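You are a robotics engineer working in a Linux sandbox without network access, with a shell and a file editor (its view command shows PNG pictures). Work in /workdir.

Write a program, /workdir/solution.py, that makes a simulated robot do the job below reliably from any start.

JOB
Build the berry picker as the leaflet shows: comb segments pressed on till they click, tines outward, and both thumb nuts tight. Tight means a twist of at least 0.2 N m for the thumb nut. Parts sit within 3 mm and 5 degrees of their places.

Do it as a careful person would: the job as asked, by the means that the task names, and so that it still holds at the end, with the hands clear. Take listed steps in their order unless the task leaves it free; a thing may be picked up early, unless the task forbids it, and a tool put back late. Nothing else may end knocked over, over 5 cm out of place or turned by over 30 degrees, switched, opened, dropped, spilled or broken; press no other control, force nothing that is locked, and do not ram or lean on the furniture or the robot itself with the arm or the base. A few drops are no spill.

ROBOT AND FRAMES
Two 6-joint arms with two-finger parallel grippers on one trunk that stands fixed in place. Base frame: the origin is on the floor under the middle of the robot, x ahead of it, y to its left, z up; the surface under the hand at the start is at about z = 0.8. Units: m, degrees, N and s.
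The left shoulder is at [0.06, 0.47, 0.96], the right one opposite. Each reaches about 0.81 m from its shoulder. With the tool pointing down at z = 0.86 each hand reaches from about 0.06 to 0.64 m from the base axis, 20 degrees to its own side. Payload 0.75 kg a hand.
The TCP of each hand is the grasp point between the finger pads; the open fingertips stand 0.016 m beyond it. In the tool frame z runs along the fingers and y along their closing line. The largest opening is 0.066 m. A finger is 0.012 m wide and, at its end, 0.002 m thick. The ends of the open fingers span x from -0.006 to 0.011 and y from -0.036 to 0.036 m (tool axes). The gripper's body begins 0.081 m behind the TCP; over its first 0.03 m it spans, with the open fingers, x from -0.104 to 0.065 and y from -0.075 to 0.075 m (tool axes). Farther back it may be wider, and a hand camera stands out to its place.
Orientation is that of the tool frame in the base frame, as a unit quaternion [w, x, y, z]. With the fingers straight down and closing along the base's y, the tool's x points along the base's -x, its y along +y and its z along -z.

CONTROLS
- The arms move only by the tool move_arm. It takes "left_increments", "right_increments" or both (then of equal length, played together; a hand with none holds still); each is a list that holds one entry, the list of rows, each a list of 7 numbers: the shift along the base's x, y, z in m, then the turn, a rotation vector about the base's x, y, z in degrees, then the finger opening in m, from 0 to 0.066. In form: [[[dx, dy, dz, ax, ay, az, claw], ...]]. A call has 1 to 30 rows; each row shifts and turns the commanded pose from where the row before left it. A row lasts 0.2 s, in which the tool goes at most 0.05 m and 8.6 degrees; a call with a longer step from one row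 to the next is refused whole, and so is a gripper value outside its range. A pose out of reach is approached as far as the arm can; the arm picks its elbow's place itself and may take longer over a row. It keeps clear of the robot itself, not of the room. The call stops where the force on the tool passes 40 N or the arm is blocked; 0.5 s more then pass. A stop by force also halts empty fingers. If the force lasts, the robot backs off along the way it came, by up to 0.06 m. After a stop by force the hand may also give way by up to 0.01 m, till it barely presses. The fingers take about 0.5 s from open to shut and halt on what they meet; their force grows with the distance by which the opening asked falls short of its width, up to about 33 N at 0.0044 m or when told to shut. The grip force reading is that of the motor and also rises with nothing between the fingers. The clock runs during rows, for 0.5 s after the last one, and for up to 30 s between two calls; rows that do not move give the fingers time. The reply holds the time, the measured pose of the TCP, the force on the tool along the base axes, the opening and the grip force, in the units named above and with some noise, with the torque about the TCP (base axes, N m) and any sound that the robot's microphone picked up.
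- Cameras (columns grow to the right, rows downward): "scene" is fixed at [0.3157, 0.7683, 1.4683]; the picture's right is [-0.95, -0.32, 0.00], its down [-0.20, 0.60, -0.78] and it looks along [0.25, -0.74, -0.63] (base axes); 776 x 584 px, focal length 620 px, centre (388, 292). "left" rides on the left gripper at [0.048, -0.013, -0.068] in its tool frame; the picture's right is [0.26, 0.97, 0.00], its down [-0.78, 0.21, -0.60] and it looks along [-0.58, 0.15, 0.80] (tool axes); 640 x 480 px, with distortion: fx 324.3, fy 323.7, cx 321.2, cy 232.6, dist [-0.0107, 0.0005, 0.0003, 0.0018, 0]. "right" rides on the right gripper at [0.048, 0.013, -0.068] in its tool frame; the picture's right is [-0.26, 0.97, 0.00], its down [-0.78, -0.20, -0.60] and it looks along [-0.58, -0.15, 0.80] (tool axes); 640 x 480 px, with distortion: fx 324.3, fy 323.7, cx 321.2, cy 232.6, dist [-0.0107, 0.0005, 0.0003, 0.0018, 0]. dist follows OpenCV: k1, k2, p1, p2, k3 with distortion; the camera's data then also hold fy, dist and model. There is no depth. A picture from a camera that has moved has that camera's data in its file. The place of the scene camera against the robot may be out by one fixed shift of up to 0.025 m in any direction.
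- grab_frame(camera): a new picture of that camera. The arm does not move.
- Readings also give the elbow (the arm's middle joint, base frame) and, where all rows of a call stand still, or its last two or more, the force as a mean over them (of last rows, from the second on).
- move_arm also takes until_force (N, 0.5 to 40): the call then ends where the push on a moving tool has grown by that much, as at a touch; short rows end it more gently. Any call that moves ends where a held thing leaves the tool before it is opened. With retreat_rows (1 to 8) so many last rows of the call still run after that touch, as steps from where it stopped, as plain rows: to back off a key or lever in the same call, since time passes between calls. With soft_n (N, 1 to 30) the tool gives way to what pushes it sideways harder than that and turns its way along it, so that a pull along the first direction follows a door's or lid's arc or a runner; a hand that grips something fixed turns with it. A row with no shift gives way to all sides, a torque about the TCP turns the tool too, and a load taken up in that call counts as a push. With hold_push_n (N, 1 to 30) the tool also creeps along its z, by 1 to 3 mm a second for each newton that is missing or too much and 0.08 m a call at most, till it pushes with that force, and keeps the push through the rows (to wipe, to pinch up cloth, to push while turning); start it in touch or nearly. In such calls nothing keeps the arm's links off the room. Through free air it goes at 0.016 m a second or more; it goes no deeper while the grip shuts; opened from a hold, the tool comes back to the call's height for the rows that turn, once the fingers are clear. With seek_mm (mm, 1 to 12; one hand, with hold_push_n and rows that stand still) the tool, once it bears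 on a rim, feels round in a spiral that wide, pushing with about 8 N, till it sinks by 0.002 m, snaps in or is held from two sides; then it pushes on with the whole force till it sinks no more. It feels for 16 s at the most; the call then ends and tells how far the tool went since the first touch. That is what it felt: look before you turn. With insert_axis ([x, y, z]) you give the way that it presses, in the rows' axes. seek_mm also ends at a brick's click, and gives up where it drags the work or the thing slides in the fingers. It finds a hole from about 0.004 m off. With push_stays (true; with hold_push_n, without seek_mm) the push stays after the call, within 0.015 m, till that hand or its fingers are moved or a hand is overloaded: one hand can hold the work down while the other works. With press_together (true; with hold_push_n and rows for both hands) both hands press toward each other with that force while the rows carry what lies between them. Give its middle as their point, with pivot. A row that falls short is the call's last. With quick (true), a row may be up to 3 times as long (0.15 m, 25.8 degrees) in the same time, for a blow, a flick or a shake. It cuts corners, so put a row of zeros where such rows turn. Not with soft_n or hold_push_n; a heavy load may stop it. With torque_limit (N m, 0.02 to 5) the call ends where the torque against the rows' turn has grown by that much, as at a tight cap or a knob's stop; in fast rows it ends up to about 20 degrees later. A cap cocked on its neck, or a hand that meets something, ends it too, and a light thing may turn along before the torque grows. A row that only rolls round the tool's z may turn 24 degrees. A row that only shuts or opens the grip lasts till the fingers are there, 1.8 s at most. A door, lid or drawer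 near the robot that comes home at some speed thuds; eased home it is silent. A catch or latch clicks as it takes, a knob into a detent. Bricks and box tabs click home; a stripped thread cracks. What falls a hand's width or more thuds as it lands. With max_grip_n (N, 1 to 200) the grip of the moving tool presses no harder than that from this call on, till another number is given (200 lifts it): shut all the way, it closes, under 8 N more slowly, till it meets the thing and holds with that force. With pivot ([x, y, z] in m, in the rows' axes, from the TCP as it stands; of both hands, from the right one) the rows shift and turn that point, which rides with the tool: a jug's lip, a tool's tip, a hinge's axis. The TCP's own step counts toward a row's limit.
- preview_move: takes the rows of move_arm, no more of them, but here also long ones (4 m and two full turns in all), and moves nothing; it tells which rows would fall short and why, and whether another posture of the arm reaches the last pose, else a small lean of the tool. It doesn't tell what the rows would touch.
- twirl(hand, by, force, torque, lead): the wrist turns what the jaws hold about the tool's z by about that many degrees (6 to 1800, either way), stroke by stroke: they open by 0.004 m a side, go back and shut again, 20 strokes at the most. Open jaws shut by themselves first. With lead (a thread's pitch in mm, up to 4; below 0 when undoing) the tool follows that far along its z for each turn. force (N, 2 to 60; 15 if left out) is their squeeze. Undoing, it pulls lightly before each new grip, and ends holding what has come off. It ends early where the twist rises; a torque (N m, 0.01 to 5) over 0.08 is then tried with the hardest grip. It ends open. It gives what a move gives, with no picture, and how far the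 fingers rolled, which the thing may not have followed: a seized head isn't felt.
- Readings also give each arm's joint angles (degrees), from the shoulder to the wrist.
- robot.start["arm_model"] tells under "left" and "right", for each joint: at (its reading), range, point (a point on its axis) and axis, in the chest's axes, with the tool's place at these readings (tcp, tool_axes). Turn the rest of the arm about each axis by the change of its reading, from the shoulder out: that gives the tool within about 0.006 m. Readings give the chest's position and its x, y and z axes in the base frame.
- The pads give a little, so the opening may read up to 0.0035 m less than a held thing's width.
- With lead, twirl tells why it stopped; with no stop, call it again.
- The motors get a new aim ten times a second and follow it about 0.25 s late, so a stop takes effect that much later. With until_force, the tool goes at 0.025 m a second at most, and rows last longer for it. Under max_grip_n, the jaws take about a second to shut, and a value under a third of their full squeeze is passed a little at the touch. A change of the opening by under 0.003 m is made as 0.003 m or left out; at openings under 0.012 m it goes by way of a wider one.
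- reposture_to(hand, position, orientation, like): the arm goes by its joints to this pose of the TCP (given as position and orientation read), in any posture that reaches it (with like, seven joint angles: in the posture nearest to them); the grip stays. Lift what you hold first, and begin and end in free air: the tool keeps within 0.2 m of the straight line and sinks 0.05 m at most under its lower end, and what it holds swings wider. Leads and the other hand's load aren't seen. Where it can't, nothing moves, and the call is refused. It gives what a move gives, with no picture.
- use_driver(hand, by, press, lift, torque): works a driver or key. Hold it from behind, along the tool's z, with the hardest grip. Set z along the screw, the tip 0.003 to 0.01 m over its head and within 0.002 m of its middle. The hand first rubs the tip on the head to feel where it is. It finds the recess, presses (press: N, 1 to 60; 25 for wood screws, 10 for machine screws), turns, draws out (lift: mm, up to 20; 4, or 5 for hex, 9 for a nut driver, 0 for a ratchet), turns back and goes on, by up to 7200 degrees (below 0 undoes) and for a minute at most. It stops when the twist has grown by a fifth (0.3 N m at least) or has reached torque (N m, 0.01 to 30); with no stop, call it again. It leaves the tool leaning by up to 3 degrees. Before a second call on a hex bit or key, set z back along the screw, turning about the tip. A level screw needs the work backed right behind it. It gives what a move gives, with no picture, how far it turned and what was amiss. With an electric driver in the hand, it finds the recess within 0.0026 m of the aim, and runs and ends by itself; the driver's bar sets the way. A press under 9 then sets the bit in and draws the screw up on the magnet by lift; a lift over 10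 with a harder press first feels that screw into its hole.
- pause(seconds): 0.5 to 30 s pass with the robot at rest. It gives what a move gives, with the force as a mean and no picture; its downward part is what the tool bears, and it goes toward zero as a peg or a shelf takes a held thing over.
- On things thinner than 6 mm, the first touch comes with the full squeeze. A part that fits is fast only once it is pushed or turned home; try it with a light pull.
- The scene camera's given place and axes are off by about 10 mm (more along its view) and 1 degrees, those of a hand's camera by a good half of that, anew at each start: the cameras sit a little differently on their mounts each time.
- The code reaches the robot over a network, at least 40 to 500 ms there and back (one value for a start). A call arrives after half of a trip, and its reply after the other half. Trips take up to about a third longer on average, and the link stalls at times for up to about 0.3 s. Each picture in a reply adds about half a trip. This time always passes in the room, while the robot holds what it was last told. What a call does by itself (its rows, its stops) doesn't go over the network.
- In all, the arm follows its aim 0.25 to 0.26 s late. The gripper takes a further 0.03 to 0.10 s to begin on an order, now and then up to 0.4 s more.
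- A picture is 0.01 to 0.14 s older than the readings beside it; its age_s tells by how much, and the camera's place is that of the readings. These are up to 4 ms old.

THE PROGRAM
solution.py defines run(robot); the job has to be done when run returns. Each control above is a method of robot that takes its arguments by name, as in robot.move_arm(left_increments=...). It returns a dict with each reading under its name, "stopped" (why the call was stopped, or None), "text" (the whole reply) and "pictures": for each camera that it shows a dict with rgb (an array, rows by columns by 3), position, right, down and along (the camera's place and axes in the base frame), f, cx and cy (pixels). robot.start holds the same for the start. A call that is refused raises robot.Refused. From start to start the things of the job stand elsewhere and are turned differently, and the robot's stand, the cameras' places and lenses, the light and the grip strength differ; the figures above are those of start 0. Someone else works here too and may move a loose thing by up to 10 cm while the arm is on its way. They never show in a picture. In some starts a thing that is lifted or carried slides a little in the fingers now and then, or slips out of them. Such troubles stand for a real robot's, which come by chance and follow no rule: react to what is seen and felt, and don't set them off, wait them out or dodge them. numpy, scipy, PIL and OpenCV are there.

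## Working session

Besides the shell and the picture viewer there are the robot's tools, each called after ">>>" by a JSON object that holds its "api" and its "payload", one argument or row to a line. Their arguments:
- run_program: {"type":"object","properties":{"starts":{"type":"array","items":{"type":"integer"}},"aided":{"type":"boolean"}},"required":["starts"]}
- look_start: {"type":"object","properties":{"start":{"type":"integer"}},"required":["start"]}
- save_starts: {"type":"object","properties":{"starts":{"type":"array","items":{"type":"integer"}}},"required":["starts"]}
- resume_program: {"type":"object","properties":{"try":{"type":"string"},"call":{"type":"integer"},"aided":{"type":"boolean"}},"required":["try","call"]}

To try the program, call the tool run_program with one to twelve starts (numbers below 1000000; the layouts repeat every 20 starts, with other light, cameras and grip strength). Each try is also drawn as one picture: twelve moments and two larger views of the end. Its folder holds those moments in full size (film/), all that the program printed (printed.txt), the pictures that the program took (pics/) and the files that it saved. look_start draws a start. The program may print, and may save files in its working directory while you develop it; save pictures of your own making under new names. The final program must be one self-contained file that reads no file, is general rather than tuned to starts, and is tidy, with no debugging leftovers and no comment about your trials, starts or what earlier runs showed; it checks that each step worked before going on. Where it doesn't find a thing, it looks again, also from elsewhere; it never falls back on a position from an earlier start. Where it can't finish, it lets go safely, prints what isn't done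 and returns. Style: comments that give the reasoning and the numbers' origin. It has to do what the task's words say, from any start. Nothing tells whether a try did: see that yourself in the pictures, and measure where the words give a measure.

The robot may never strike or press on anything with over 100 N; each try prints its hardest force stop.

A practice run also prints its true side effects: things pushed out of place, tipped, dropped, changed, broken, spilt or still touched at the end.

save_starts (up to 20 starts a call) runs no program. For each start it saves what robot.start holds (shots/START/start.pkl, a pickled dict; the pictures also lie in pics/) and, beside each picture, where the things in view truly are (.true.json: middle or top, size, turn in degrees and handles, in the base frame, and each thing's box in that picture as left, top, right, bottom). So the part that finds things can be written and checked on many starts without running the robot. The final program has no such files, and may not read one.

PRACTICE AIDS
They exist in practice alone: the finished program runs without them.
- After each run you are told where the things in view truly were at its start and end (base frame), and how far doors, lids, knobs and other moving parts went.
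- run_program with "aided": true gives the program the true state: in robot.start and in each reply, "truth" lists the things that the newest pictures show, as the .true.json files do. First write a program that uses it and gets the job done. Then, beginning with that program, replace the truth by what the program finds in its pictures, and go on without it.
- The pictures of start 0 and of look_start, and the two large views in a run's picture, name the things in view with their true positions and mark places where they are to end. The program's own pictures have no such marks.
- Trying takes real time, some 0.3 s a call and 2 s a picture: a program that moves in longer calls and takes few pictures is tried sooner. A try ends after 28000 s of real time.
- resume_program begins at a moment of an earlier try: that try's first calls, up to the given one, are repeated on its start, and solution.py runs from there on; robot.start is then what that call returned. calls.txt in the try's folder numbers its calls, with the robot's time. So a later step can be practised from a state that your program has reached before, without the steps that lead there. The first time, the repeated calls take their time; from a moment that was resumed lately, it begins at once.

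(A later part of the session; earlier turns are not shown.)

```bash
cd /workdir; cat src/c_zparts.py; cat src/d_arm.py
```

```text
# ---------------------------------------------------------------------------
# The parts, in mm, measured from many views of them. Each has its origin in the
# middle of its underside and the floor's axes: x from the comb to the back, z up.
# ---------------------------------------------------------------------------
PLATE = 9.0          # thickness of the floor and of the handle plate
WALL = 62.0          # height of the sides and the back
ROD_X, ROD_Y, ROD_TOP = 11.5, 61.5, 94.0
COMB_X, COMB_PITCH = -54.0, 18.0
BACK_X, NOTCH_X = 59.0, -30.0


def make_floor():
    s = Shape()
    s.box((-65, 65), (-68, 68), (0, PLATE), WOOD)
    for i, x in itertools.product(range(6), (COMB_X - 5.5, COMB_X + 5.5)):
        stud = (x, (i - 2.5) * COMB_PITCH)
        s.bar(stud, 2, PLATE, PLATE + 10, 2.35, METAL, pitch=4, cone=1.5)
        s.ring(np.r_[stud, PLATE + 10], Z, 1.4, METAL, 4)
    for (x, y), side in itertools.product([(COMB_X, ROD_Y), (50, ROD_Y), (BACK_X, 35)], (-1, 1)):
        s.bar((x, side * y), 2, PLATE, PLATE + 14, 3.0, METAL, cone=1.2)
        s.ring(np.r_[x, side * y, PLATE + 13], Z, 2.9, METAL, 6)
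    for side in (-1, 1):
        s.bar((ROD_X, side * ROD_Y), 2, PLATE, ROD_TOP, 2.75, METAL, cone=2)
        s.ring(np.r_[ROD_X, side * ROD_Y, ROD_TOP], Z, 1.9, METAL, 6)
    return s.done()


def make_comb():
    s = Shape()
    s.box((-11, 11), (-8.5, 8.5), (0, 18), BLACK, pitch=1.5)
    for y in (-4.5, 4.5):
        s.bar((y, 4.0), 0, -87, -11, 1.5, METAL, pitch=4)
    return s.done()


def make_bar():
    s = Shape()
    s.prism([(-68, 0), (-55, 0), (-55, 19), (55, 19), (55, 0), (68, 0), (68, 28), (-68, 28)],
            0, -9.8, 9.8, METAL,
            [[(-68, 0), (-55, 0), (-55, 28), (-68, 28)], [(55, 0), (68, 0), (68, 28), (55, 28)],
             [(-68, 19), (68, 19), (68, 28), (-68, 28)]])
    for side in (-1, 1):
        s.ring(np.r_[0, side * ROD_Y, 28], Z, 3.5, HOLE)
    return s.done()


def make_side():
    s = Shape()
    s.prism([(0, -42), (28.3, -42), (28.3, -65), (41.5, -65), (WALL, -42), (WALL, -35), (53, -35),
             (53, -25), (WALL, -25), (WALL, 65), (0, 65)], 1, -6.5, 6.5, RED,
            [[(0, -42), (53, -42), (53, 65), (0, 65)],
             [(28.3, -65), (41.5, -65), (WALL, -42), (WALL, -35), (28.3, -35)],
             [(28.3, -25), (WALL, -25), (WALL, 65), (28.3, 65)]])
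    for x in (ROD_X, 50):
        s.ring(np.r_[x, 0, WALL], Z, 3.4, HOLE)
    return s.done()


def make_back():
    s = Shape()
    s.box((-6, 6), (-54, 54), (0, WALL), RED)
    for y in (-35, 35):
        s.ring(np.r_[0, y, WALL], Z, 3.4, HOLE)
    return s.done()


def make_gate():
    s = Shape()
    s.box((-2, 2), (-52, 52), (0, 48), YELLOW)
    s.bar((48, 0), 1, -67, 67, 3.9, YELLOW)
    for side in (-1, 1):
        s.ring(np.r_[0, side * 67, 48], Y * side, 3.9, YELLOW)
    return s.done()


def make_lid():
    """The handle plate."""
    s = Shape()
    s.box((-53.5, 53.5), (-68, 68), (0, PLATE), WOOD)
    for side in (-1, 1):
        s.box(sorted((side * 41.5, side * 50.5)), (-8.5, 8.5), (PLATE, 51), WOOD)
        s.ring(np.r_[0, side * ROD_Y, PLATE], Z, 3.4, HOLE)
        for x in np.arange(-38, 39, 4.0):    # the grip is a barrel, 22 mm across in its middle
            s.edge((x - 1, 0, 41.5), (x + 1, 0, 41.5), X, X, RED, count=1,
                   radius=side * (11.1 - 2.0 * (x / 41.5) ** 2))
    angles = np.arange(8) * np.pi / 4
    s.solid(np.c_[np.cos(angles), np.sin(angles)] * 9.5 + (0, 41.5), 0, -41.5, 41.5)
    return s.done()


def make_nut():
    s = Shape()
    s.bar((0, 0), 2, 4, 16, 13, YELLOW, pitch=2)
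    s.ring(np.r_[0, 0, 16], Z, 13, YELLOW, 36)
    s.ring(np.r_[0, 0, 4], -Z, 13, YELLOW, 36)
    s.ring(np.r_[0, 0, 16], Z, 3.1, HOLE, 16)
    return s.done()


def make_block(half_x, half_y, height, stuff, pitch=4.0):
    s = Shape()
    s.box((-half_x, half_x), (-half_y, half_y), (0, height), stuff, pitch)
    return s.done()


def make_board():
    """The work board, with its origin on top."""
    s = Shape()
    s.box((-210, 210), (-380, 380), (-15, 0), BOARD, pitch=12)
    return s.done()


def make_surroundings():
    """What stands round the board and is tall: a grow bag off its left end, the leaflet behind."""
    s = Shape()
    angles = np.arange(20) * np.pi / 10
    s.prism(np.c_[np.cos(angles), np.sin(angles)] * 172 + (-16, 581), 2, -15, 235, BLACK, pitch=25)
    s.box((235, 400), (-500, 500), (-15, 400), BLACK, pitch=100)
    return s.done()


SHAPES = dict(board=make_board(), surroundings=make_surroundings(),
              floor=make_floor(), comb=make_comb(), bar=make_bar(), side=make_side(),
              back=make_back(), gate=make_gate(), lid=make_lid(), nut=make_nut(),
              side_rack=make_block(45, 52, 18, WOOD), back_rack=make_block(47, 45, 18, WOOD))


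# Where the parts belong on the floor, in the leaflet's order.
SEATS = dict(comb=[(COMB_X, (i - 2.5) * COMB_PITCH, PLATE) for i in range(6)],
             bar=[(COMB_X, 0, PLATE)],
             side=[(0, ROD_Y, PLATE), (0, -ROD_Y, PLATE)],
             back=[(BACK_X, 0, PLATE)],
             gate=[(NOTCH_X, 0, PLATE + 53 + 3.9 - 48)],
             lid=[(ROD_X, 0, PLATE + WALL)],
             nut=[(ROD_X, ROD_Y, 2 * PLATE + WALL), (ROD_X, -ROD_Y, 2 * PLATE + WALL)])
# How far above its seat a part passes its neighbours or meets its studs, pegs or rods.
ENTRIES = dict(comb=(18, 10), bar=(18, 14), side=(85, 14), back=(62, 14), gate=(53, 9), lid=(23,), nut=(14,))
# How many turns about its z leave a part looking the same.
SYMMETRY = dict(comb=1, side=1, bar=2, back=2, gate=2, lid=2, nut=24)

# ---------------------------------------------------------------------------
# The arms. Joints are (waist, shoulder, elbow, forearm roll, wrist pitch, tool roll).
# Poses are kept in the work frame: that of the picker's floor where it was first seen.
# ---------------------------------------------------------------------------
UPPER = np.array([0.06, 0.0, 0.3])      # shoulder to elbow at rest, from arm_model
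FOREARM, HAND = 0.3, 0.1998             # elbow to wrist, wrist to TCP
DOWN = np.diag([-1.0, 1.0, -1.0])       # the tool pointing down, its camera toward the robot
TIP = np.array([3.3, 0, 16]) * MM       # middle of the fingertips' edge in the tool frame
OPEN = 0.066
# A joint stays put till its aim leads it by about this much (friction over stiffness), as
# measured by stepping the arms to and fro. Each arm refines the figures as it goes.
BAND = np.array([0.34, 0.66, 0.58, 0.17, 0.14, 0.36]) * DEG
# What is unknown about an arm before it has seen anything, as standard deviations after the
# manual's figures: six joint zeros, the camera's place on the hand, the robot's place.
ARM_DOUBT = np.r_[np.array([1, 1, 1, 2.5, 2.5, 4]) * DEG, [7 * MM] * 3, [0.6 * DEG] * 3,
                  np.array([15, 15, 8]) * MM, np.array([0.4, 0.4, 2]) * DEG]
# What these 18 numbers leave unexplained of a well-seen pose.
ARM_NOISE = spread(0.3, 0.1)
# How the commanded pose scatters when the same move is repeated.
AIM_NOISE = spread(0.5, 0.12)


def finger_pieces(gap):
    """Corners (mm, tool frame) of the fingers' blades and of their thick roots."""
    blade = [(x, y, 16) for x in (-1.7, 8.3) for y in (0, 1.6)]
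    neck = [(x, y, -25) for x in (-16.4, 16.4) for y in (4.1, 19.7)]
    root = [(x, y, z) for x in (-26, 26) for y in (4.1, 30) for z in (-43, -81)]
    return [(np.array(piece) + (0, gap / MM / 2, 0)) * (1, side, 1)
            for piece in (blade + neck, neck + root) for side in (-1, 1)]


def make_blades(gap):
    s = Shape()
    for piece in finger_pieces(gap)[:2]:
        s.lump(piece, BLACK, pitch=1.5)
    return s.done()


@functools.lru_cache(None)
def make_hand(gap):
    """All that rides with the tool, as one hand's camera shows the other hand."""
    s = Shape()
    for piece in finger_pieces(gap):
        s.lump(piece, BLACK, pitch=4)
    s.box((-30, 27), (-75, 75), (-102, -81), BLACK, 8)       # the fingers' rail
    s.box((27, 64), (-25, 25), (-88, -60), BLACK, 8)         # the camera on its stalk
    s.box((-104, -30), (-23, 23), (-135, -97), BLACK, 8)     # the bracket opposite
    s.box((-32, 32), (-32, 32), (-230, -102), BLACK, 15)     # the wrist
    return s.done()


def glide(A, B, shift=10 * MM, turn=4 * DEG):
    """Poses on the straight way from A to B, in steps no longer than given."""
    way, swing = B[:3, 3] - A[:3, 3], rotvec(B @ inv(A))
    count = int(max(np.linalg.norm(way) / shift, np.linalg.norm(swing) / turn)) + 1
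    return np.array([pose(A[:3, 3] + way * s, rot(swing * s) @ A[:3, :3])
                     for s in np.arange(1, count + 1) / count])


def joint_line(a, b):
    """Rows from a to b at about 0.2 m/s."""
    count = int(np.max(np.abs(b - a) / (np.array([4, 4, 5, 7, 7, 8]) * DEG))) + 1
    return list(np.linspace(a, b, count + 1)[1:])


class Arm:
    def __init__(self, robot, name):
        self.robot, self.name = robot, name
        self.sign = -1 if name == 'left' else 1
        start = robot.start
        self.shoulder = np.add(start['chest position'], start['arm_model'][name]['point'][1])
        self.base = np.eye(4)
        self.errors, self.doubt, self.sightings = np.zeros(18), np.diag(ARM_DOUBT ** 2), []
        self.grip, self.load, self.hold = OPEN, None, None
        self.take_readings(start)
        self.mount = inv(self.chain(self.q)) @ Picture(start['pictures'][name]).told
        self.aim, self.way = self.q + self.sag(self.q), np.zeros(6)
        # For each joint: what its aim needs beyond the sag, and its band; with their covariance.
        self.play = np.c_[np.zeros(6), BAND]
        self.play_doubt = np.array([np.diag([0.4 * DEG, 0.15 * b]) ** 2 for b in BAND])

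    # ----- kinematics -----
    def chain(self, q, joints=False):
        """The tool's pose for joint angles q as the motors reckon it (and elbow and wrist)."""
        upper = rot(Z * self.sign * q[0]) @ rot(Y * q[1])
        fore = upper @ rot(Y * q[2])
        wrist = fore @ rot(Z * self.sign * q[3]) @ rot(Y * q[4])
        elbow_at = self.shoulder + upper @ UPPER
        wrist_at = elbow_at + fore[:, 2] * FOREARM
        T = pose(wrist_at + wrist[:, 2] * HAND, wrist @ rot(Z * self.sign * q[5]))
        return (T, elbow_at, wrist_at) if joints else T

    def solve(self, T):
        """The inverse of chain, elbow up; T may be a stack of poses."""
        w = T[..., :3, 3] - HAND * T[..., :3, 2] - self.shoulder
        upper, crank = np.linalg.norm(UPPER), np.arctan2(UPPER[0], UPPER[2])
        heading = np.arctan2(w[..., 1], w[..., 0])
        bend = np.arccos(np.clip(((w ** 2).sum(-1) - upper ** 2 - FOREARM ** 2) / (2 * upper * FOREARM), -1, 1))
        lift = (np.arctan2(np.hypot(w[..., 0], w[..., 1]), w[..., 2])
                - np.arctan2(FOREARM * np.sin(bend), upper + FOREARM * np.cos(bend)))
        fore = Rotation.from_euler('ZY', np.stack([heading, lift + bend], -1).reshape(-1, 2)).as_matrix()
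        M = np.swapaxes(fore, 1, 2).reshape(T[..., :3, :3].shape) @ T[..., :3, :3]
        return np.stack([self.sign * heading, lift - crank, bend + crank,
                         self.sign * np.arctan2(M[..., 1, 2], M[..., 0, 2]),
                         np.arccos(np.clip(M[..., 2, 2], -1, 1)),
                         self.sign * np.arctan2(M[..., 2, 1], -M[..., 2, 0])], -1)

    def footing(self, errors=None):
        """The robot's base frame in the work frame."""
        return nudge(np.eye(4), (self.errors if errors is None else errors)[12:]) @ self.base

    def tool_at(self, q, errors=None):
        """Where the tool truly is when the motors read q."""
        errors = self.errors if errors is None else errors
        return self.footing(errors) @ self.chain(q + errors[:6])

    def lens(self, errors=None):
        """Where the camera truly is in the tool frame."""
        return nudge(self.mount, (self.errors if errors is None else errors)[6:12])

    def joints_for(self, T):
        return self.solve(inv(self.footing()) @ T) - self.errors[:6]

    @property
    def tool(self):
        return self.tool_at(self.q)

    # ----- learning the arm's errors from pictures -----
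    def expect(self, q, T, errors=None):
        """A pose in the camera's axes: of the work frame at joint angles q, else of the tool."""
        camera = self.lens(errors) if q is None else self.tool_at(q, errors) @ self.lens(errors)
        return inv(camera) @ T

    def slopes(self, q, T):
        here = self.expect(q, T)
        return np.array([between(here, self.expect(q, T, self.errors + step)) for step in np.eye(18) * 1e-5]).T / 1e-5

    def doubt_of(self, q, T):
        J = self.slopes(q, T)
        return J @ self.doubt @ J.T + ARM_NOISE

    def learn(self, q, T, found):
        """Takes in that a thing at the known pose T was found thus in a picture."""
        damp = np.linalg.inv(np.eye(6) + found.info @ ARM_NOISE)
        self.sightings.append((q, T, found.T, damp @ found.info, damp @ found.pull))
        for _ in range(3):
            info = np.diag(ARM_DOUBT ** -2.0)
            pull = -info @ self.errors
            for q, T, seen, weight, lean in self.sightings:
                J = self.slopes(q, T)
                info += J.T @ weight @ J
                pull += J.T @ (lean - weight @ between(seen, self.expect(q, T)))
            self.doubt = np.linalg.inv(info)
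            self.errors = self.errors + self.doubt @ pull

    # ----- moving -----
    def sag(self, q):
        """By how much the aim has to lead the joints to carry the arm's own weight."""
        return np.array([0, -0.4 * np.sin(q[1] + 0.2) - 0.3, -1.0 * np.sin(q[1] + q[2]), 0, 0, 0]) * DEG

    def aim_for(self, q, way):
        return q + self.sag(q) + self.play[:, 0] + way * self.play[:, 1]

    def take_readings(self, reply):
        w, x, y, z = reply[self.name + '_orientation']
        self.q = self.solve(pose(reply[self.name + '_position'], Rotation.from_quat([x, y, z, w]).as_matrix()))
        self.gap = reply[self.name + '_finger_gap']
        self.reply = reply

    def anchor(self, q):
        """Goes to q by absolute pose, after which the commanded pose is known exactly."""
        T = self.chain(q)
        x, y, z, w = Rotation.from_matrix(T[:3, :3]).as_quat()
        self.take_readings(self.robot.reposture_to(hand=self.name, position=T[:3, 3].tolist(), orientation=[w, x, y, z],
                                                   like=np.insert(q / DEG, 2, 0).tolist()))
        self.aim, self.way = np.array(q), np.zeros(6)

    def send(self, aims, **options):
        """Sends joint aims as rows; tells whether all of them were played."""
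        rows, last = [], self.chain(self.aim)
        for T in [T for q in aims for T in [self.chain(q)]]:
            for step in glide(last, T, 49 * MM, 8.5 * DEG):
                rows.append([*(step[:3, 3] - last[:3, 3]), *rotvec(step @ inv(last)) / DEG, self.grip])
                last = step
        rows = np.round(rows, 6).tolist()
        for i in range(0, len(rows), 30):
            reply = self.robot.move_arm(**{self.name + '_increments': [rows[i:i + 30]]}, **options)
            self.take_readings(reply)
            if reply['stopped'] or any('out of reach' in key for key in reply):
                self.aim, self.way = self.q + self.sag(self.q), np.zeros(6)
                return False
        self.aim = np.array(aims[-1])
        return True

    def jacobian(self, q, point=(0, 0, 0)):
        """How a point of the tool shifts and the tool turns, in the work frame, with each joint."""
        here = self.tool_at(q)
        near = [self.tool_at(q + step) for step in np.eye(6) * 1e-5]
        return np.array([np.r_[apply(T, point) - apply(here, point), rotvec(T @ inv(here))] for T in near]).T / 1e-5

    def follow(self, path, free=True, rest=1, **options):
        """Takes the joints along a path, each aim leading by the joint's band. If the way is
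        free, the place where the joints come to rest tells how much lead they need."""
        before, last, aims = self.q, self.q, []
        for q in path:
            moves = np.abs(q - last) > 0.04 * DEG
            self.way = np.where(moves, np.sign(q - last), self.way)
            last = np.where(moves, q, last)
            aims.append(self.aim_for(last, self.way))
        if not self.send(aims + aims[-1:] * rest, **options):
            return False
        travel = np.abs(np.diff([before, *path], axis=0))[:, :5].sum()
        self.play_doubt[:, 0, 0] += min(travel, 0.5) * (0.4 * BAND) ** 2
        if free:
            back = np.linalg.inv(self.jacobian(self.q))
            scatter = np.diag(back @ AIM_NOISE @ back.T)
            miss = np.clip(self.aim - self.aim_for(self.q, self.way), -0.7 * DEG, 0.7 * DEG)
            for j in np.flatnonzero(np.abs(self.q - before) > 0.08 * DEG):
                h = np.array([1, self.way[j]])
                gain = self.play_doubt[j] @ h / (h @ self.play_doubt[j] @ h + scatter[j])
                self.play[j] += gain * miss[j]
                self.play_doubt[j] -= np.outer(gain, h @ self.play_doubt[j])
        return True

    def line(self, T, shift=15 * MM, turn=6 * DEG, **options):
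        return self.follow(self.joints_for(glide(self.tool, T, shift, turn)), **options)

    def swing(self, q, **options):
        return self.follow(joint_line(self.q, q), **options)

    def trim(self, T, point):
        """A last small step toward T, for the sake of one point of the tool. A heavy joint that
        would have to turn back stays where it is if the wrist can make up for it."""
        weights = 1 / np.r_[0.2 * MM, 0.2 * MM, 0.8 * MM, 0.5 * DEG, 0.5 * DEG, 0.15 * DEG]
        J = self.jacobian(self.q, point) * weights[:, None]
        wanted = np.r_[apply(T, point) - apply(self.tool, point), rotvec(T @ inv(self.tool))] * weights
        best = None
        for held in itertools.product((False, True), repeat=3):
            used = ~np.r_[held, False, False, False]
            step = np.zeros(6)
            step[used] = np.linalg.lstsq(J[:, used], wanted, rcond=None)[0]
            cost = ((J @ step - wanted) ** 2).sum() + 2.5 * (step * self.way < 0)[:3].sum() + 0.2 * used.sum()
            if best is None or cost < best[0]:
                best = cost, step
        return self.follow([self.q + best[1]])

    # ----- seeing -----
    def photo(self):
        picture = Picture(self.robot.grab_frame(camera=self.name)['pictures'][self.name])
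        picture.q, picture.gap = self.solve(picture.told @ inv(self.mount)), self.gap
        self.mask_fingers(picture)
        return picture

    def mask_fingers(self, picture, margin=3):
        mask = np.zeros(picture.free.shape, np.uint8)
        for piece in finger_pieces(picture.gap):
            # Points all over the piece, as some of its corners lie behind the lens.
            share = np.linspace(0, 1, 9)[:, None, None, None]
            points = apply(inv(self.lens()), (piece * share + piece[:, None] * (1 - share)).reshape(-1, 3) * MM)
            points = points[points[:, 2] > 6 * MM]
            pixels = points[:, :2] / points[:, 2:] * picture.f + picture.centre
            cv2.fillConvexPoly(mask, cv2.convexHull(np.round(pixels).astype(np.int32)), 1)
        picture.free = cv2.dilate(mask, np.ones((2 * margin + 1,) * 2, np.uint8)) == 0
```

```bash
cd /workdir; cat src/e_plan.py src/g_bench.py
```

```text
# ---------------------------------------------------------------------------
# Planning: which hand takes a part how, and which way it goes.
# ---------------------------------------------------------------------------
class Part:
    def __init__(self, kind, T):
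        self.kind, self.shape, self.T = kind, SHAPES[kind], T
        self.seat = None        # its pose on the floor, once it is built in


# Places to pinch, in mm: the closing axis, the width there, a point midway between the pads,
# how far the fingertips reach past that point, and a price for being off the part's middle.
# The tips stay above a comb's tines and above the bar's underside, where the combs will be.
PINCHES = dict(
    comb=[(X, 22, (0, 0, 12.5), 5, 0), (Y, 17, (0, 0, 9), 5, 0.3)],
    bar=[(X, 19.6, (0, y, 25), 4, (y / 40) ** 2) for y in (-40, -20, 0, 20, 40)],
    side=[(Y, 13, (x, 0, z), 10, ((x - 5) / 45) ** 2) for x, z in ((-45, 43), (-12, 51), (0, 51), (28, 51))],
    back=[(X, 12, (0, y, 51), 10, (y / 35) ** 2) for y in (-30, -15, 0, 15, 30)],
    gate=[(X, 7.8, (0, y, 48), 12, (y / 35) ** 2) for y in (-30, -15, 0, 15, 30)],
    lid=[(Y, 22, (x, 0, 41.5), 10, (x / 25) ** 2) for x in (-20, 0, 20)],
    nut=[(X, 26, (0, 0, 10), 6, 0)])
ELBOW_LEAST = 29 * DEG      # any straighter, and the elbow no longer follows its aim
TILT_MOST = 50 * DEG        # any more, and the camera or the bracket meets the board
TRAVEL_HEIGHT = 0.08        # over all that may lie about unseen; the racks' walls end at 68 mm


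class Grasp:
    """A way to hold a part: the tool's pose in the part's frame."""

    def __init__(self, axis, width, point, depth, price, lean):
        along = rot(axis * lean) @ -Z
        turn = np.c_[np.cross(axis, along), axis, along]
        depth -= 4 * abs(np.sin(lean))      # the tips' edge is 10 mm long, so its corner dips in a lean
        self.T = pose(np.array(point) * MM + along * depth * MM - turn @ TIP, turn)
        self.point, self.width, self.price = np.array(point) * MM, width * MM, price
        self.opening = round(self.width + 14 * MM, 3)


@functools.lru_cache(None)
def grasps_of(kind):
    """All grasps in which the hand does not run into the part itself."""
    grasps = [Grasp(side * axis, *rest, lean * DEG) for axis, *rest in PINCHES[kind] for side in (-1, 1)
              for lean in (*range(-45, 46, 5), *range(60, 301, 15))]
    return [g for g in grasps if clearance(make_hand(g.opening), g.T, SHAPES[kind], np.eye(4)) > 1 * MM]


def twins(kind):
    return np.array([pose(turn=rot(Z * 2 * np.pi * i / SYMMETRY[kind])) for i in range(SYMMETRY[kind])])


def strain(arm, tools):
    """How ill a stack of tool poses suits an arm; inf if it cannot take them."""
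    q = arm.joints_for(tools)
    tilt = np.arccos(np.clip(-tools[..., 2, 2], -1, 1))
    low = np.array([-100 * DEG, -60 * DEG, ELBOW_LEAST, -100 * DEG, 15 * DEG, -168 * DEG])
    high = np.array([100, 66, 145, 100, 121, 168]) * DEG
    cost = (tilt / (22 * DEG)) ** 2 + (np.maximum(50 * DEG - q[..., 2], 0) / (14 * DEG)) ** 2
    return np.where(((q > low) & (q < high)).all(-1) & (tilt < TILT_MOST), cost, np.inf)


def room(shape, T, parts):
    return min(clearance(shape, T, part.shape, part.T) for part in parts)


def arm_room(arm, q, gap, parts):
    """The least room round the hand and the forearm at joint angles q."""
    tool, elbow, wrist = arm.chain(q + arm.errors[:6], joints=True)
    footing = arm.footing()
    forearm = apply(footing, np.linspace(elbow, wrist, 8))
    tall = [p.shape.distance(apply(inv(p.T), forearm), 0.1) - 35 * MM for p in parts if p.kind == 'surroundings']
    return min([room(make_hand(gap), footing @ tool, parts), *tall])


class Station:
    """A pose in which a part is picked up or put down, and the straight rise above it."""

    def __init__(self, kind, T, rise, parts):
        self.kind, self.T, self.rise, self.parts = kind, T, rise, parts
        self.known = {}

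    def strains(self, arm):
        """For each grasp and each twin pose of the part."""
        tools = (self.T @ twins(self.kind))[None] @ np.array([g.T for g in grasps_of(self.kind)])[:, None]
        return np.maximum(strain(arm, tools), strain(arm, shifted(tools, Z * self.rise)))

    def best(self, arm, grasp, strains):
        """The least cost of a grasp here, tight places counted in, and the part's twin pose for it."""
        if (arm, grasp) not in self.known:
            best = np.inf, None
            for i in np.argsort(strains):
                if strains[i] >= best[0]:
                    break
                T = self.T @ twins(self.kind)[i]
                cost = strains[i] + self.tightness(arm, grasp, T @ grasp.T)
                if cost < best[0]:
                    best = cost, T
            self.known[arm, grasp] = best
        return self.known[arm, grasp]

    def tightness(self, arm, grasp, tool):
        # The fingertips come near the board and the neighbours by design; the rest of the hand
        # is judged on the way down as well, where it wants more room.
        low = arm_room(arm, arm.joints_for(tool), grasp.opening, self.parts)
        if low < 0.3 * MM:
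            return np.inf
        high = min(arm_room(arm, arm.joints_for(shifted(tool, Z * z)), grasp.opening, self.parts)
                   for z in np.linspace(10 * MM, self.rise, 3))
        return np.inf if high < 2.5 * MM else 0.3 * soft(low, 3 * MM, 0) + 2 * soft(high, 9 * MM, 2 * MM)


class Carry:
    """One hand takes a part from one pose to another."""

    def __init__(self, arm, grasp, start, end, cost):
        self.arm, self.grasp, self.start, self.end, self.cost = arm, grasp, start, end, cost


def plan_carry(arms, start, end, limit=np.inf):
    """The cheapest carry from one station to another, or None."""
    grasps, offers, best = grasps_of(start.kind), [], None
    for arm in arms:
        a, b = start.strains(arm), end.strains(arm)
        hopes = a.min(1) + b.min(1) + [g.price for g in grasps]
        offers += [(hopes[i], arm, grasps[i], a[i], b[i]) for i in np.flatnonzero(hopes < limit)]
    for hope, arm, grasp, a, b in sorted(offers, key=lambda offer: offer[0]):
        if hope >= limit:
            break
        at_end, end_pose = end.best(arm, grasp, b)
        if at_end < limit:
            at_start, start_pose = start.best(arm, grasp, a)
            if at_start + at_end + grasp.price < limit:
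                limit = at_start + at_end + grasp.price
                best = Carry(arm, grasp, start_pose, end_pose, limit)
    return best


def best_grasps(arms, station, most=6):
    """The few cheapest grasps of each arm at a station, as (cost, arm, grasp)."""
    grasps, found = grasps_of(station.kind), []
    for arm in arms:
        strains, own = station.strains(arm), []
        hopes = strains.min(1) + [g.price for g in grasps]
        for i in np.argsort(hopes):
            if len(own) >= most or np.isinf(hopes[i]):
                break
            cost = station.best(arm, grasps[i], strains[i])[0] + grasps[i].price
            if cost < np.inf:
                own.append((cost, arm, grasps[i]))
        found += own
    return found


def plan_stopover(arms, start, end, board, keep_off=(), limit=np.inf):
    """A carry to a free spot on the board from which a second carry gets to the end station
    (if there is one). Returns the cost of both and the first carry."""
    kind, shape = start.kind, SHAPES[start.kind]
    spots = np.array([board @ flat(x, y, 0, yaw) for x in np.arange(-0.18, 0.15, 0.02)
                      for y in np.arange(-0.3, 0.31, 0.02) for yaw in np.arange(0, 2 * np.pi, 30 * DEG)])
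    corners = (inv(board) @ spots)[:, :2] @ np.c_[shape.hull, np.ones(len(shape.hull))].T
    spots = spots[(np.abs(corners).max(2) < SHAPES['board'].high[:2] - 10 * MM).all(1)]
    middles = spots[:, :3, :3] @ shape.middle + spots[:, :3, 3]
    for part in [*start.parts, *keep_off]:
        if part.kind not in ('board', 'surroundings'):
            outside = np.abs(apply(inv(part.T), middles) - part.shape.middle) - (part.shape.high - part.shape.middle)
            free = outside[:, :2].max(1) > 25 * MM
            spots, middles = spots[free], middles[free]
    hopes = 1.5 * np.linalg.norm(middles - start.T[:3, 3], axis=1)
    for station in (start, end) if end else (start,):
        hopes = hopes + np.min([cost + strain(arm, shifted(spots @ grasp.T, Z * STOPOVER_RISE))
                                for cost, arm, grasp in best_grasps(arms, station)]
                               + [np.full(len(spots), np.inf)], axis=0)
    best, tried = None, 0
    loose = [part for part in [*start.parts, *keep_off] if part.kind != 'board']
    for i in np.argsort(hopes):
        if hopes[i] >= limit or (tried >= 8 and best) or tried >= 60:
            break
        if room(shape, spots[i], loose) < 19 * MM:
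            continue
        tried += 1
        stop = Station(kind, spots[i], STOPOVER_RISE, start.parts)
        first = plan_carry(arms, start, stop, limit)
        second = first and end and plan_carry(arms, stop, end, limit - first.cost)
        if first and (second or not end):
            limit, best = first.cost + (second.cost if end else 0), first
    return limit, best


STOPOVER_RISE = 30 * MM


def raised(arm, q, height):
    """Joint angles with the tool at least that high, drawn in as far as the reach demands."""
    T = arm.tool_at(q)
    if T[2, 3] >= height:
        return q
    T[2, 3] = height
    inward = unit((apply(arm.footing(), arm.shoulder) - T[:3, 3]) * (1, 1, 0))
    while arm.joints_for(T)[2] < min(q[2], 45 * DEG) - 0.1 * DEG:
        T = shifted(T, inward * 4 * MM)
    return arm.joints_for(T)


def plan_way(arm, goal, parts):
    """Rows of joint angles from where the arm is to the goal, as low as is safe; or None."""
    gap = round(max(arm.gap, arm.grip), 3)
    riders = [(make_hand(gap), np.eye(4))] + ([(arm.load.shape, arm.hold)] if arm.load else [])
    corners = np.vstack([apply(T, shape.hull) for shape, T in riders])

    def room_at(q):
        tool = arm.tool_at(q)
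        return min([arm_room(arm, q, gap, parts)] + [room(shape, tool @ T, parts) for shape, T in riders[1:]])

    ends = [(apply(arm.tool_at(q), corners), room_at(q)) for q in (arm.q, goal)]
    for height in (0, *np.arange(0.06, 0.37, 0.025)):
        stops = [arm.q, raised(arm, arm.q, height), raised(arm, goal, height), goal]
        legs = [joint_line(a, b) for a, b in zip(stops, stops[1:]) if a is not b]
        rows = [q for leg in legs for q in leg]
        for q in [q for a, b in zip([arm.q] + rows, rows) for q in np.linspace(a, b, 3)[1:]]:
            points = apply(arm.tool_at(q), corners)
            aside = [np.linalg.norm((points - there)[:, :2], axis=1).max() for there, _ in ends]
            # Near its ends a way need not have more room than they have.
            wanted = min(12 * MM, *[least - 1 * MM + 0.1 * far for far, (_, least) in zip(aside, ends)])
            if (min(aside) > 60 * MM and points[:, 2].min() < TRAVEL_HEIGHT) or room_at(q) < wanted:
                break
        else:
            # The arm lags a quarter of a second, so it waits at the corners.
            return [q for leg in legs for q in leg + leg[-1:]][:-1]
    return None


# ---------------------------------------------------------------------------
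# What is where: keeping track of the parts in the hands' pictures.
# ---------------------------------------------------------------------------
class Trouble(Exception):
    """A step that did not work."""


GOOD_FIT = 0.4      # share of edge points met; a part in place gives 0.5 to 0.8, a wrong place 0.3 at most


class Bench:
    def __init__(self, robot):
        self.robot = robot
        self.arms = [Arm(robot, 'left'), Arm(robot, 'right')]
        self.floor = Part('floor', np.eye(4))
        self.parts = [self.floor]

    def besides(self, *parts):
        return [p for p in self.parts if p not in parts and all(p is not arm.load for arm in self.arms)]

    def built(self):
        return [p for p in self.parts if p.seat is not None]

    def in_the_way(self, arm, picture, shape, T, leave_out):
        """The things that may hide some of a shape at T (camera's axes), as fit wants them."""
        back = inv(arm.tool_at(picture.q) @ arm.lens())
        things = [(p.shape, back @ p.T) for p in self.besides(*leave_out) if p.kind not in ('board', 'surroundings')]
        if arm.load and arm.load not in leave_out:
            things.append((arm.load.shape, inv(arm.lens()) @ arm.hold))
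        middle = apply(T, shape.middle)

        def may_hide(other, U):
            at = apply(U, other.middle)
            share = np.clip(at @ middle / (middle @ middle), 0, 1)
            return np.linalg.norm(at - share * middle) < other.span + share * shape.span
        return [thing for thing in things if may_hide(*thing)]

    def sight(self, arm, picture, shape, T, doubt, leave_out):
        """Fits a shape that is expected at T. Returns the fit and the pose in the work frame,
        with the difference shared out between the shape's doubt and the camera's."""
        guess, both = arm.expect(picture.q, T), doubt + arm.doubt_of(picture.q, T)
        found = fit(picture, shape, guess, both, self.in_the_way(arm, picture, shape, guess, leave_out))
        return found, nudge(T, doubt @ np.linalg.solve(both, between(guess, found.T)))

    def sight_floor(self, arm, picture, shift=2.0, turn=1.0):
        """Follows the floor, which lies loose, with what is built on it.
        Returns its pose as this arm sees it from here, or None."""
        shape, built = Shape(), self.built()
        shape.add(self.floor.shape, np.eye(4))
        for part in built:
            shape.add(part.shape, part.seat)
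        shape.done()
        for widen in (1, 4):
            doubt = spread((shift * widen, shift * widen, 0.01), (0.01, 0.01, turn * widen))
            found, T = self.sight(arm, picture, shape, self.floor.T, doubt, [self.floor, *built])
            note('floor', found, between(self.floor.T, T))
            if found.score > GOOD_FIT and found.count > 40:
                self.floor.T = flat(*T[:2, 3], 0, yaw_of(T))
                for part in built:
                    part.T = self.floor.T @ part.seat
                return arm.tool_at(picture.q) @ arm.lens() @ found.T
        return None

    def sight_loose(self, arm, picture, part, shift=4.0, turn=4.0):
        """Follows a part that lies about; tells whether it is still there."""
        doubt = spread((shift, shift, 0.5), (0.5, 0.5, turn))
        found, T = self.sight(arm, picture, part.shape, part.T, doubt, [part])
        note(part.kind, found, between(part.T, T))
        if found.score > GOOD_FIT:
            part.T = T
        return found.score > GOOD_FIT

    def sight_load(self, arm, picture, grasp, shift=1.5, turn=1.5):
        """Finds how the part sits between the fingers. The pads hold it in their middle and
        square to them, but it may slide and turn along them."""
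        for widen in (1, 4):
            at_pads = pose(apply(inv(grasp.T), grasp.point))
            A = adjoint(inv(arm.hold) @ at_pads)
            doubt = A @ spread((shift * widen, 0.3, shift * widen), (0.5, turn * widen, 0.5)) @ A.T
            guess = inv(arm.lens()) @ arm.hold
            found = fit(picture, arm.load.shape, guess, doubt)
            note('held ' + arm.load.kind, found, between(guess, found.T))
            if found.score > GOOD_FIT:
                arm.hold = arm.lens() @ found.T
                return True
        return False
```

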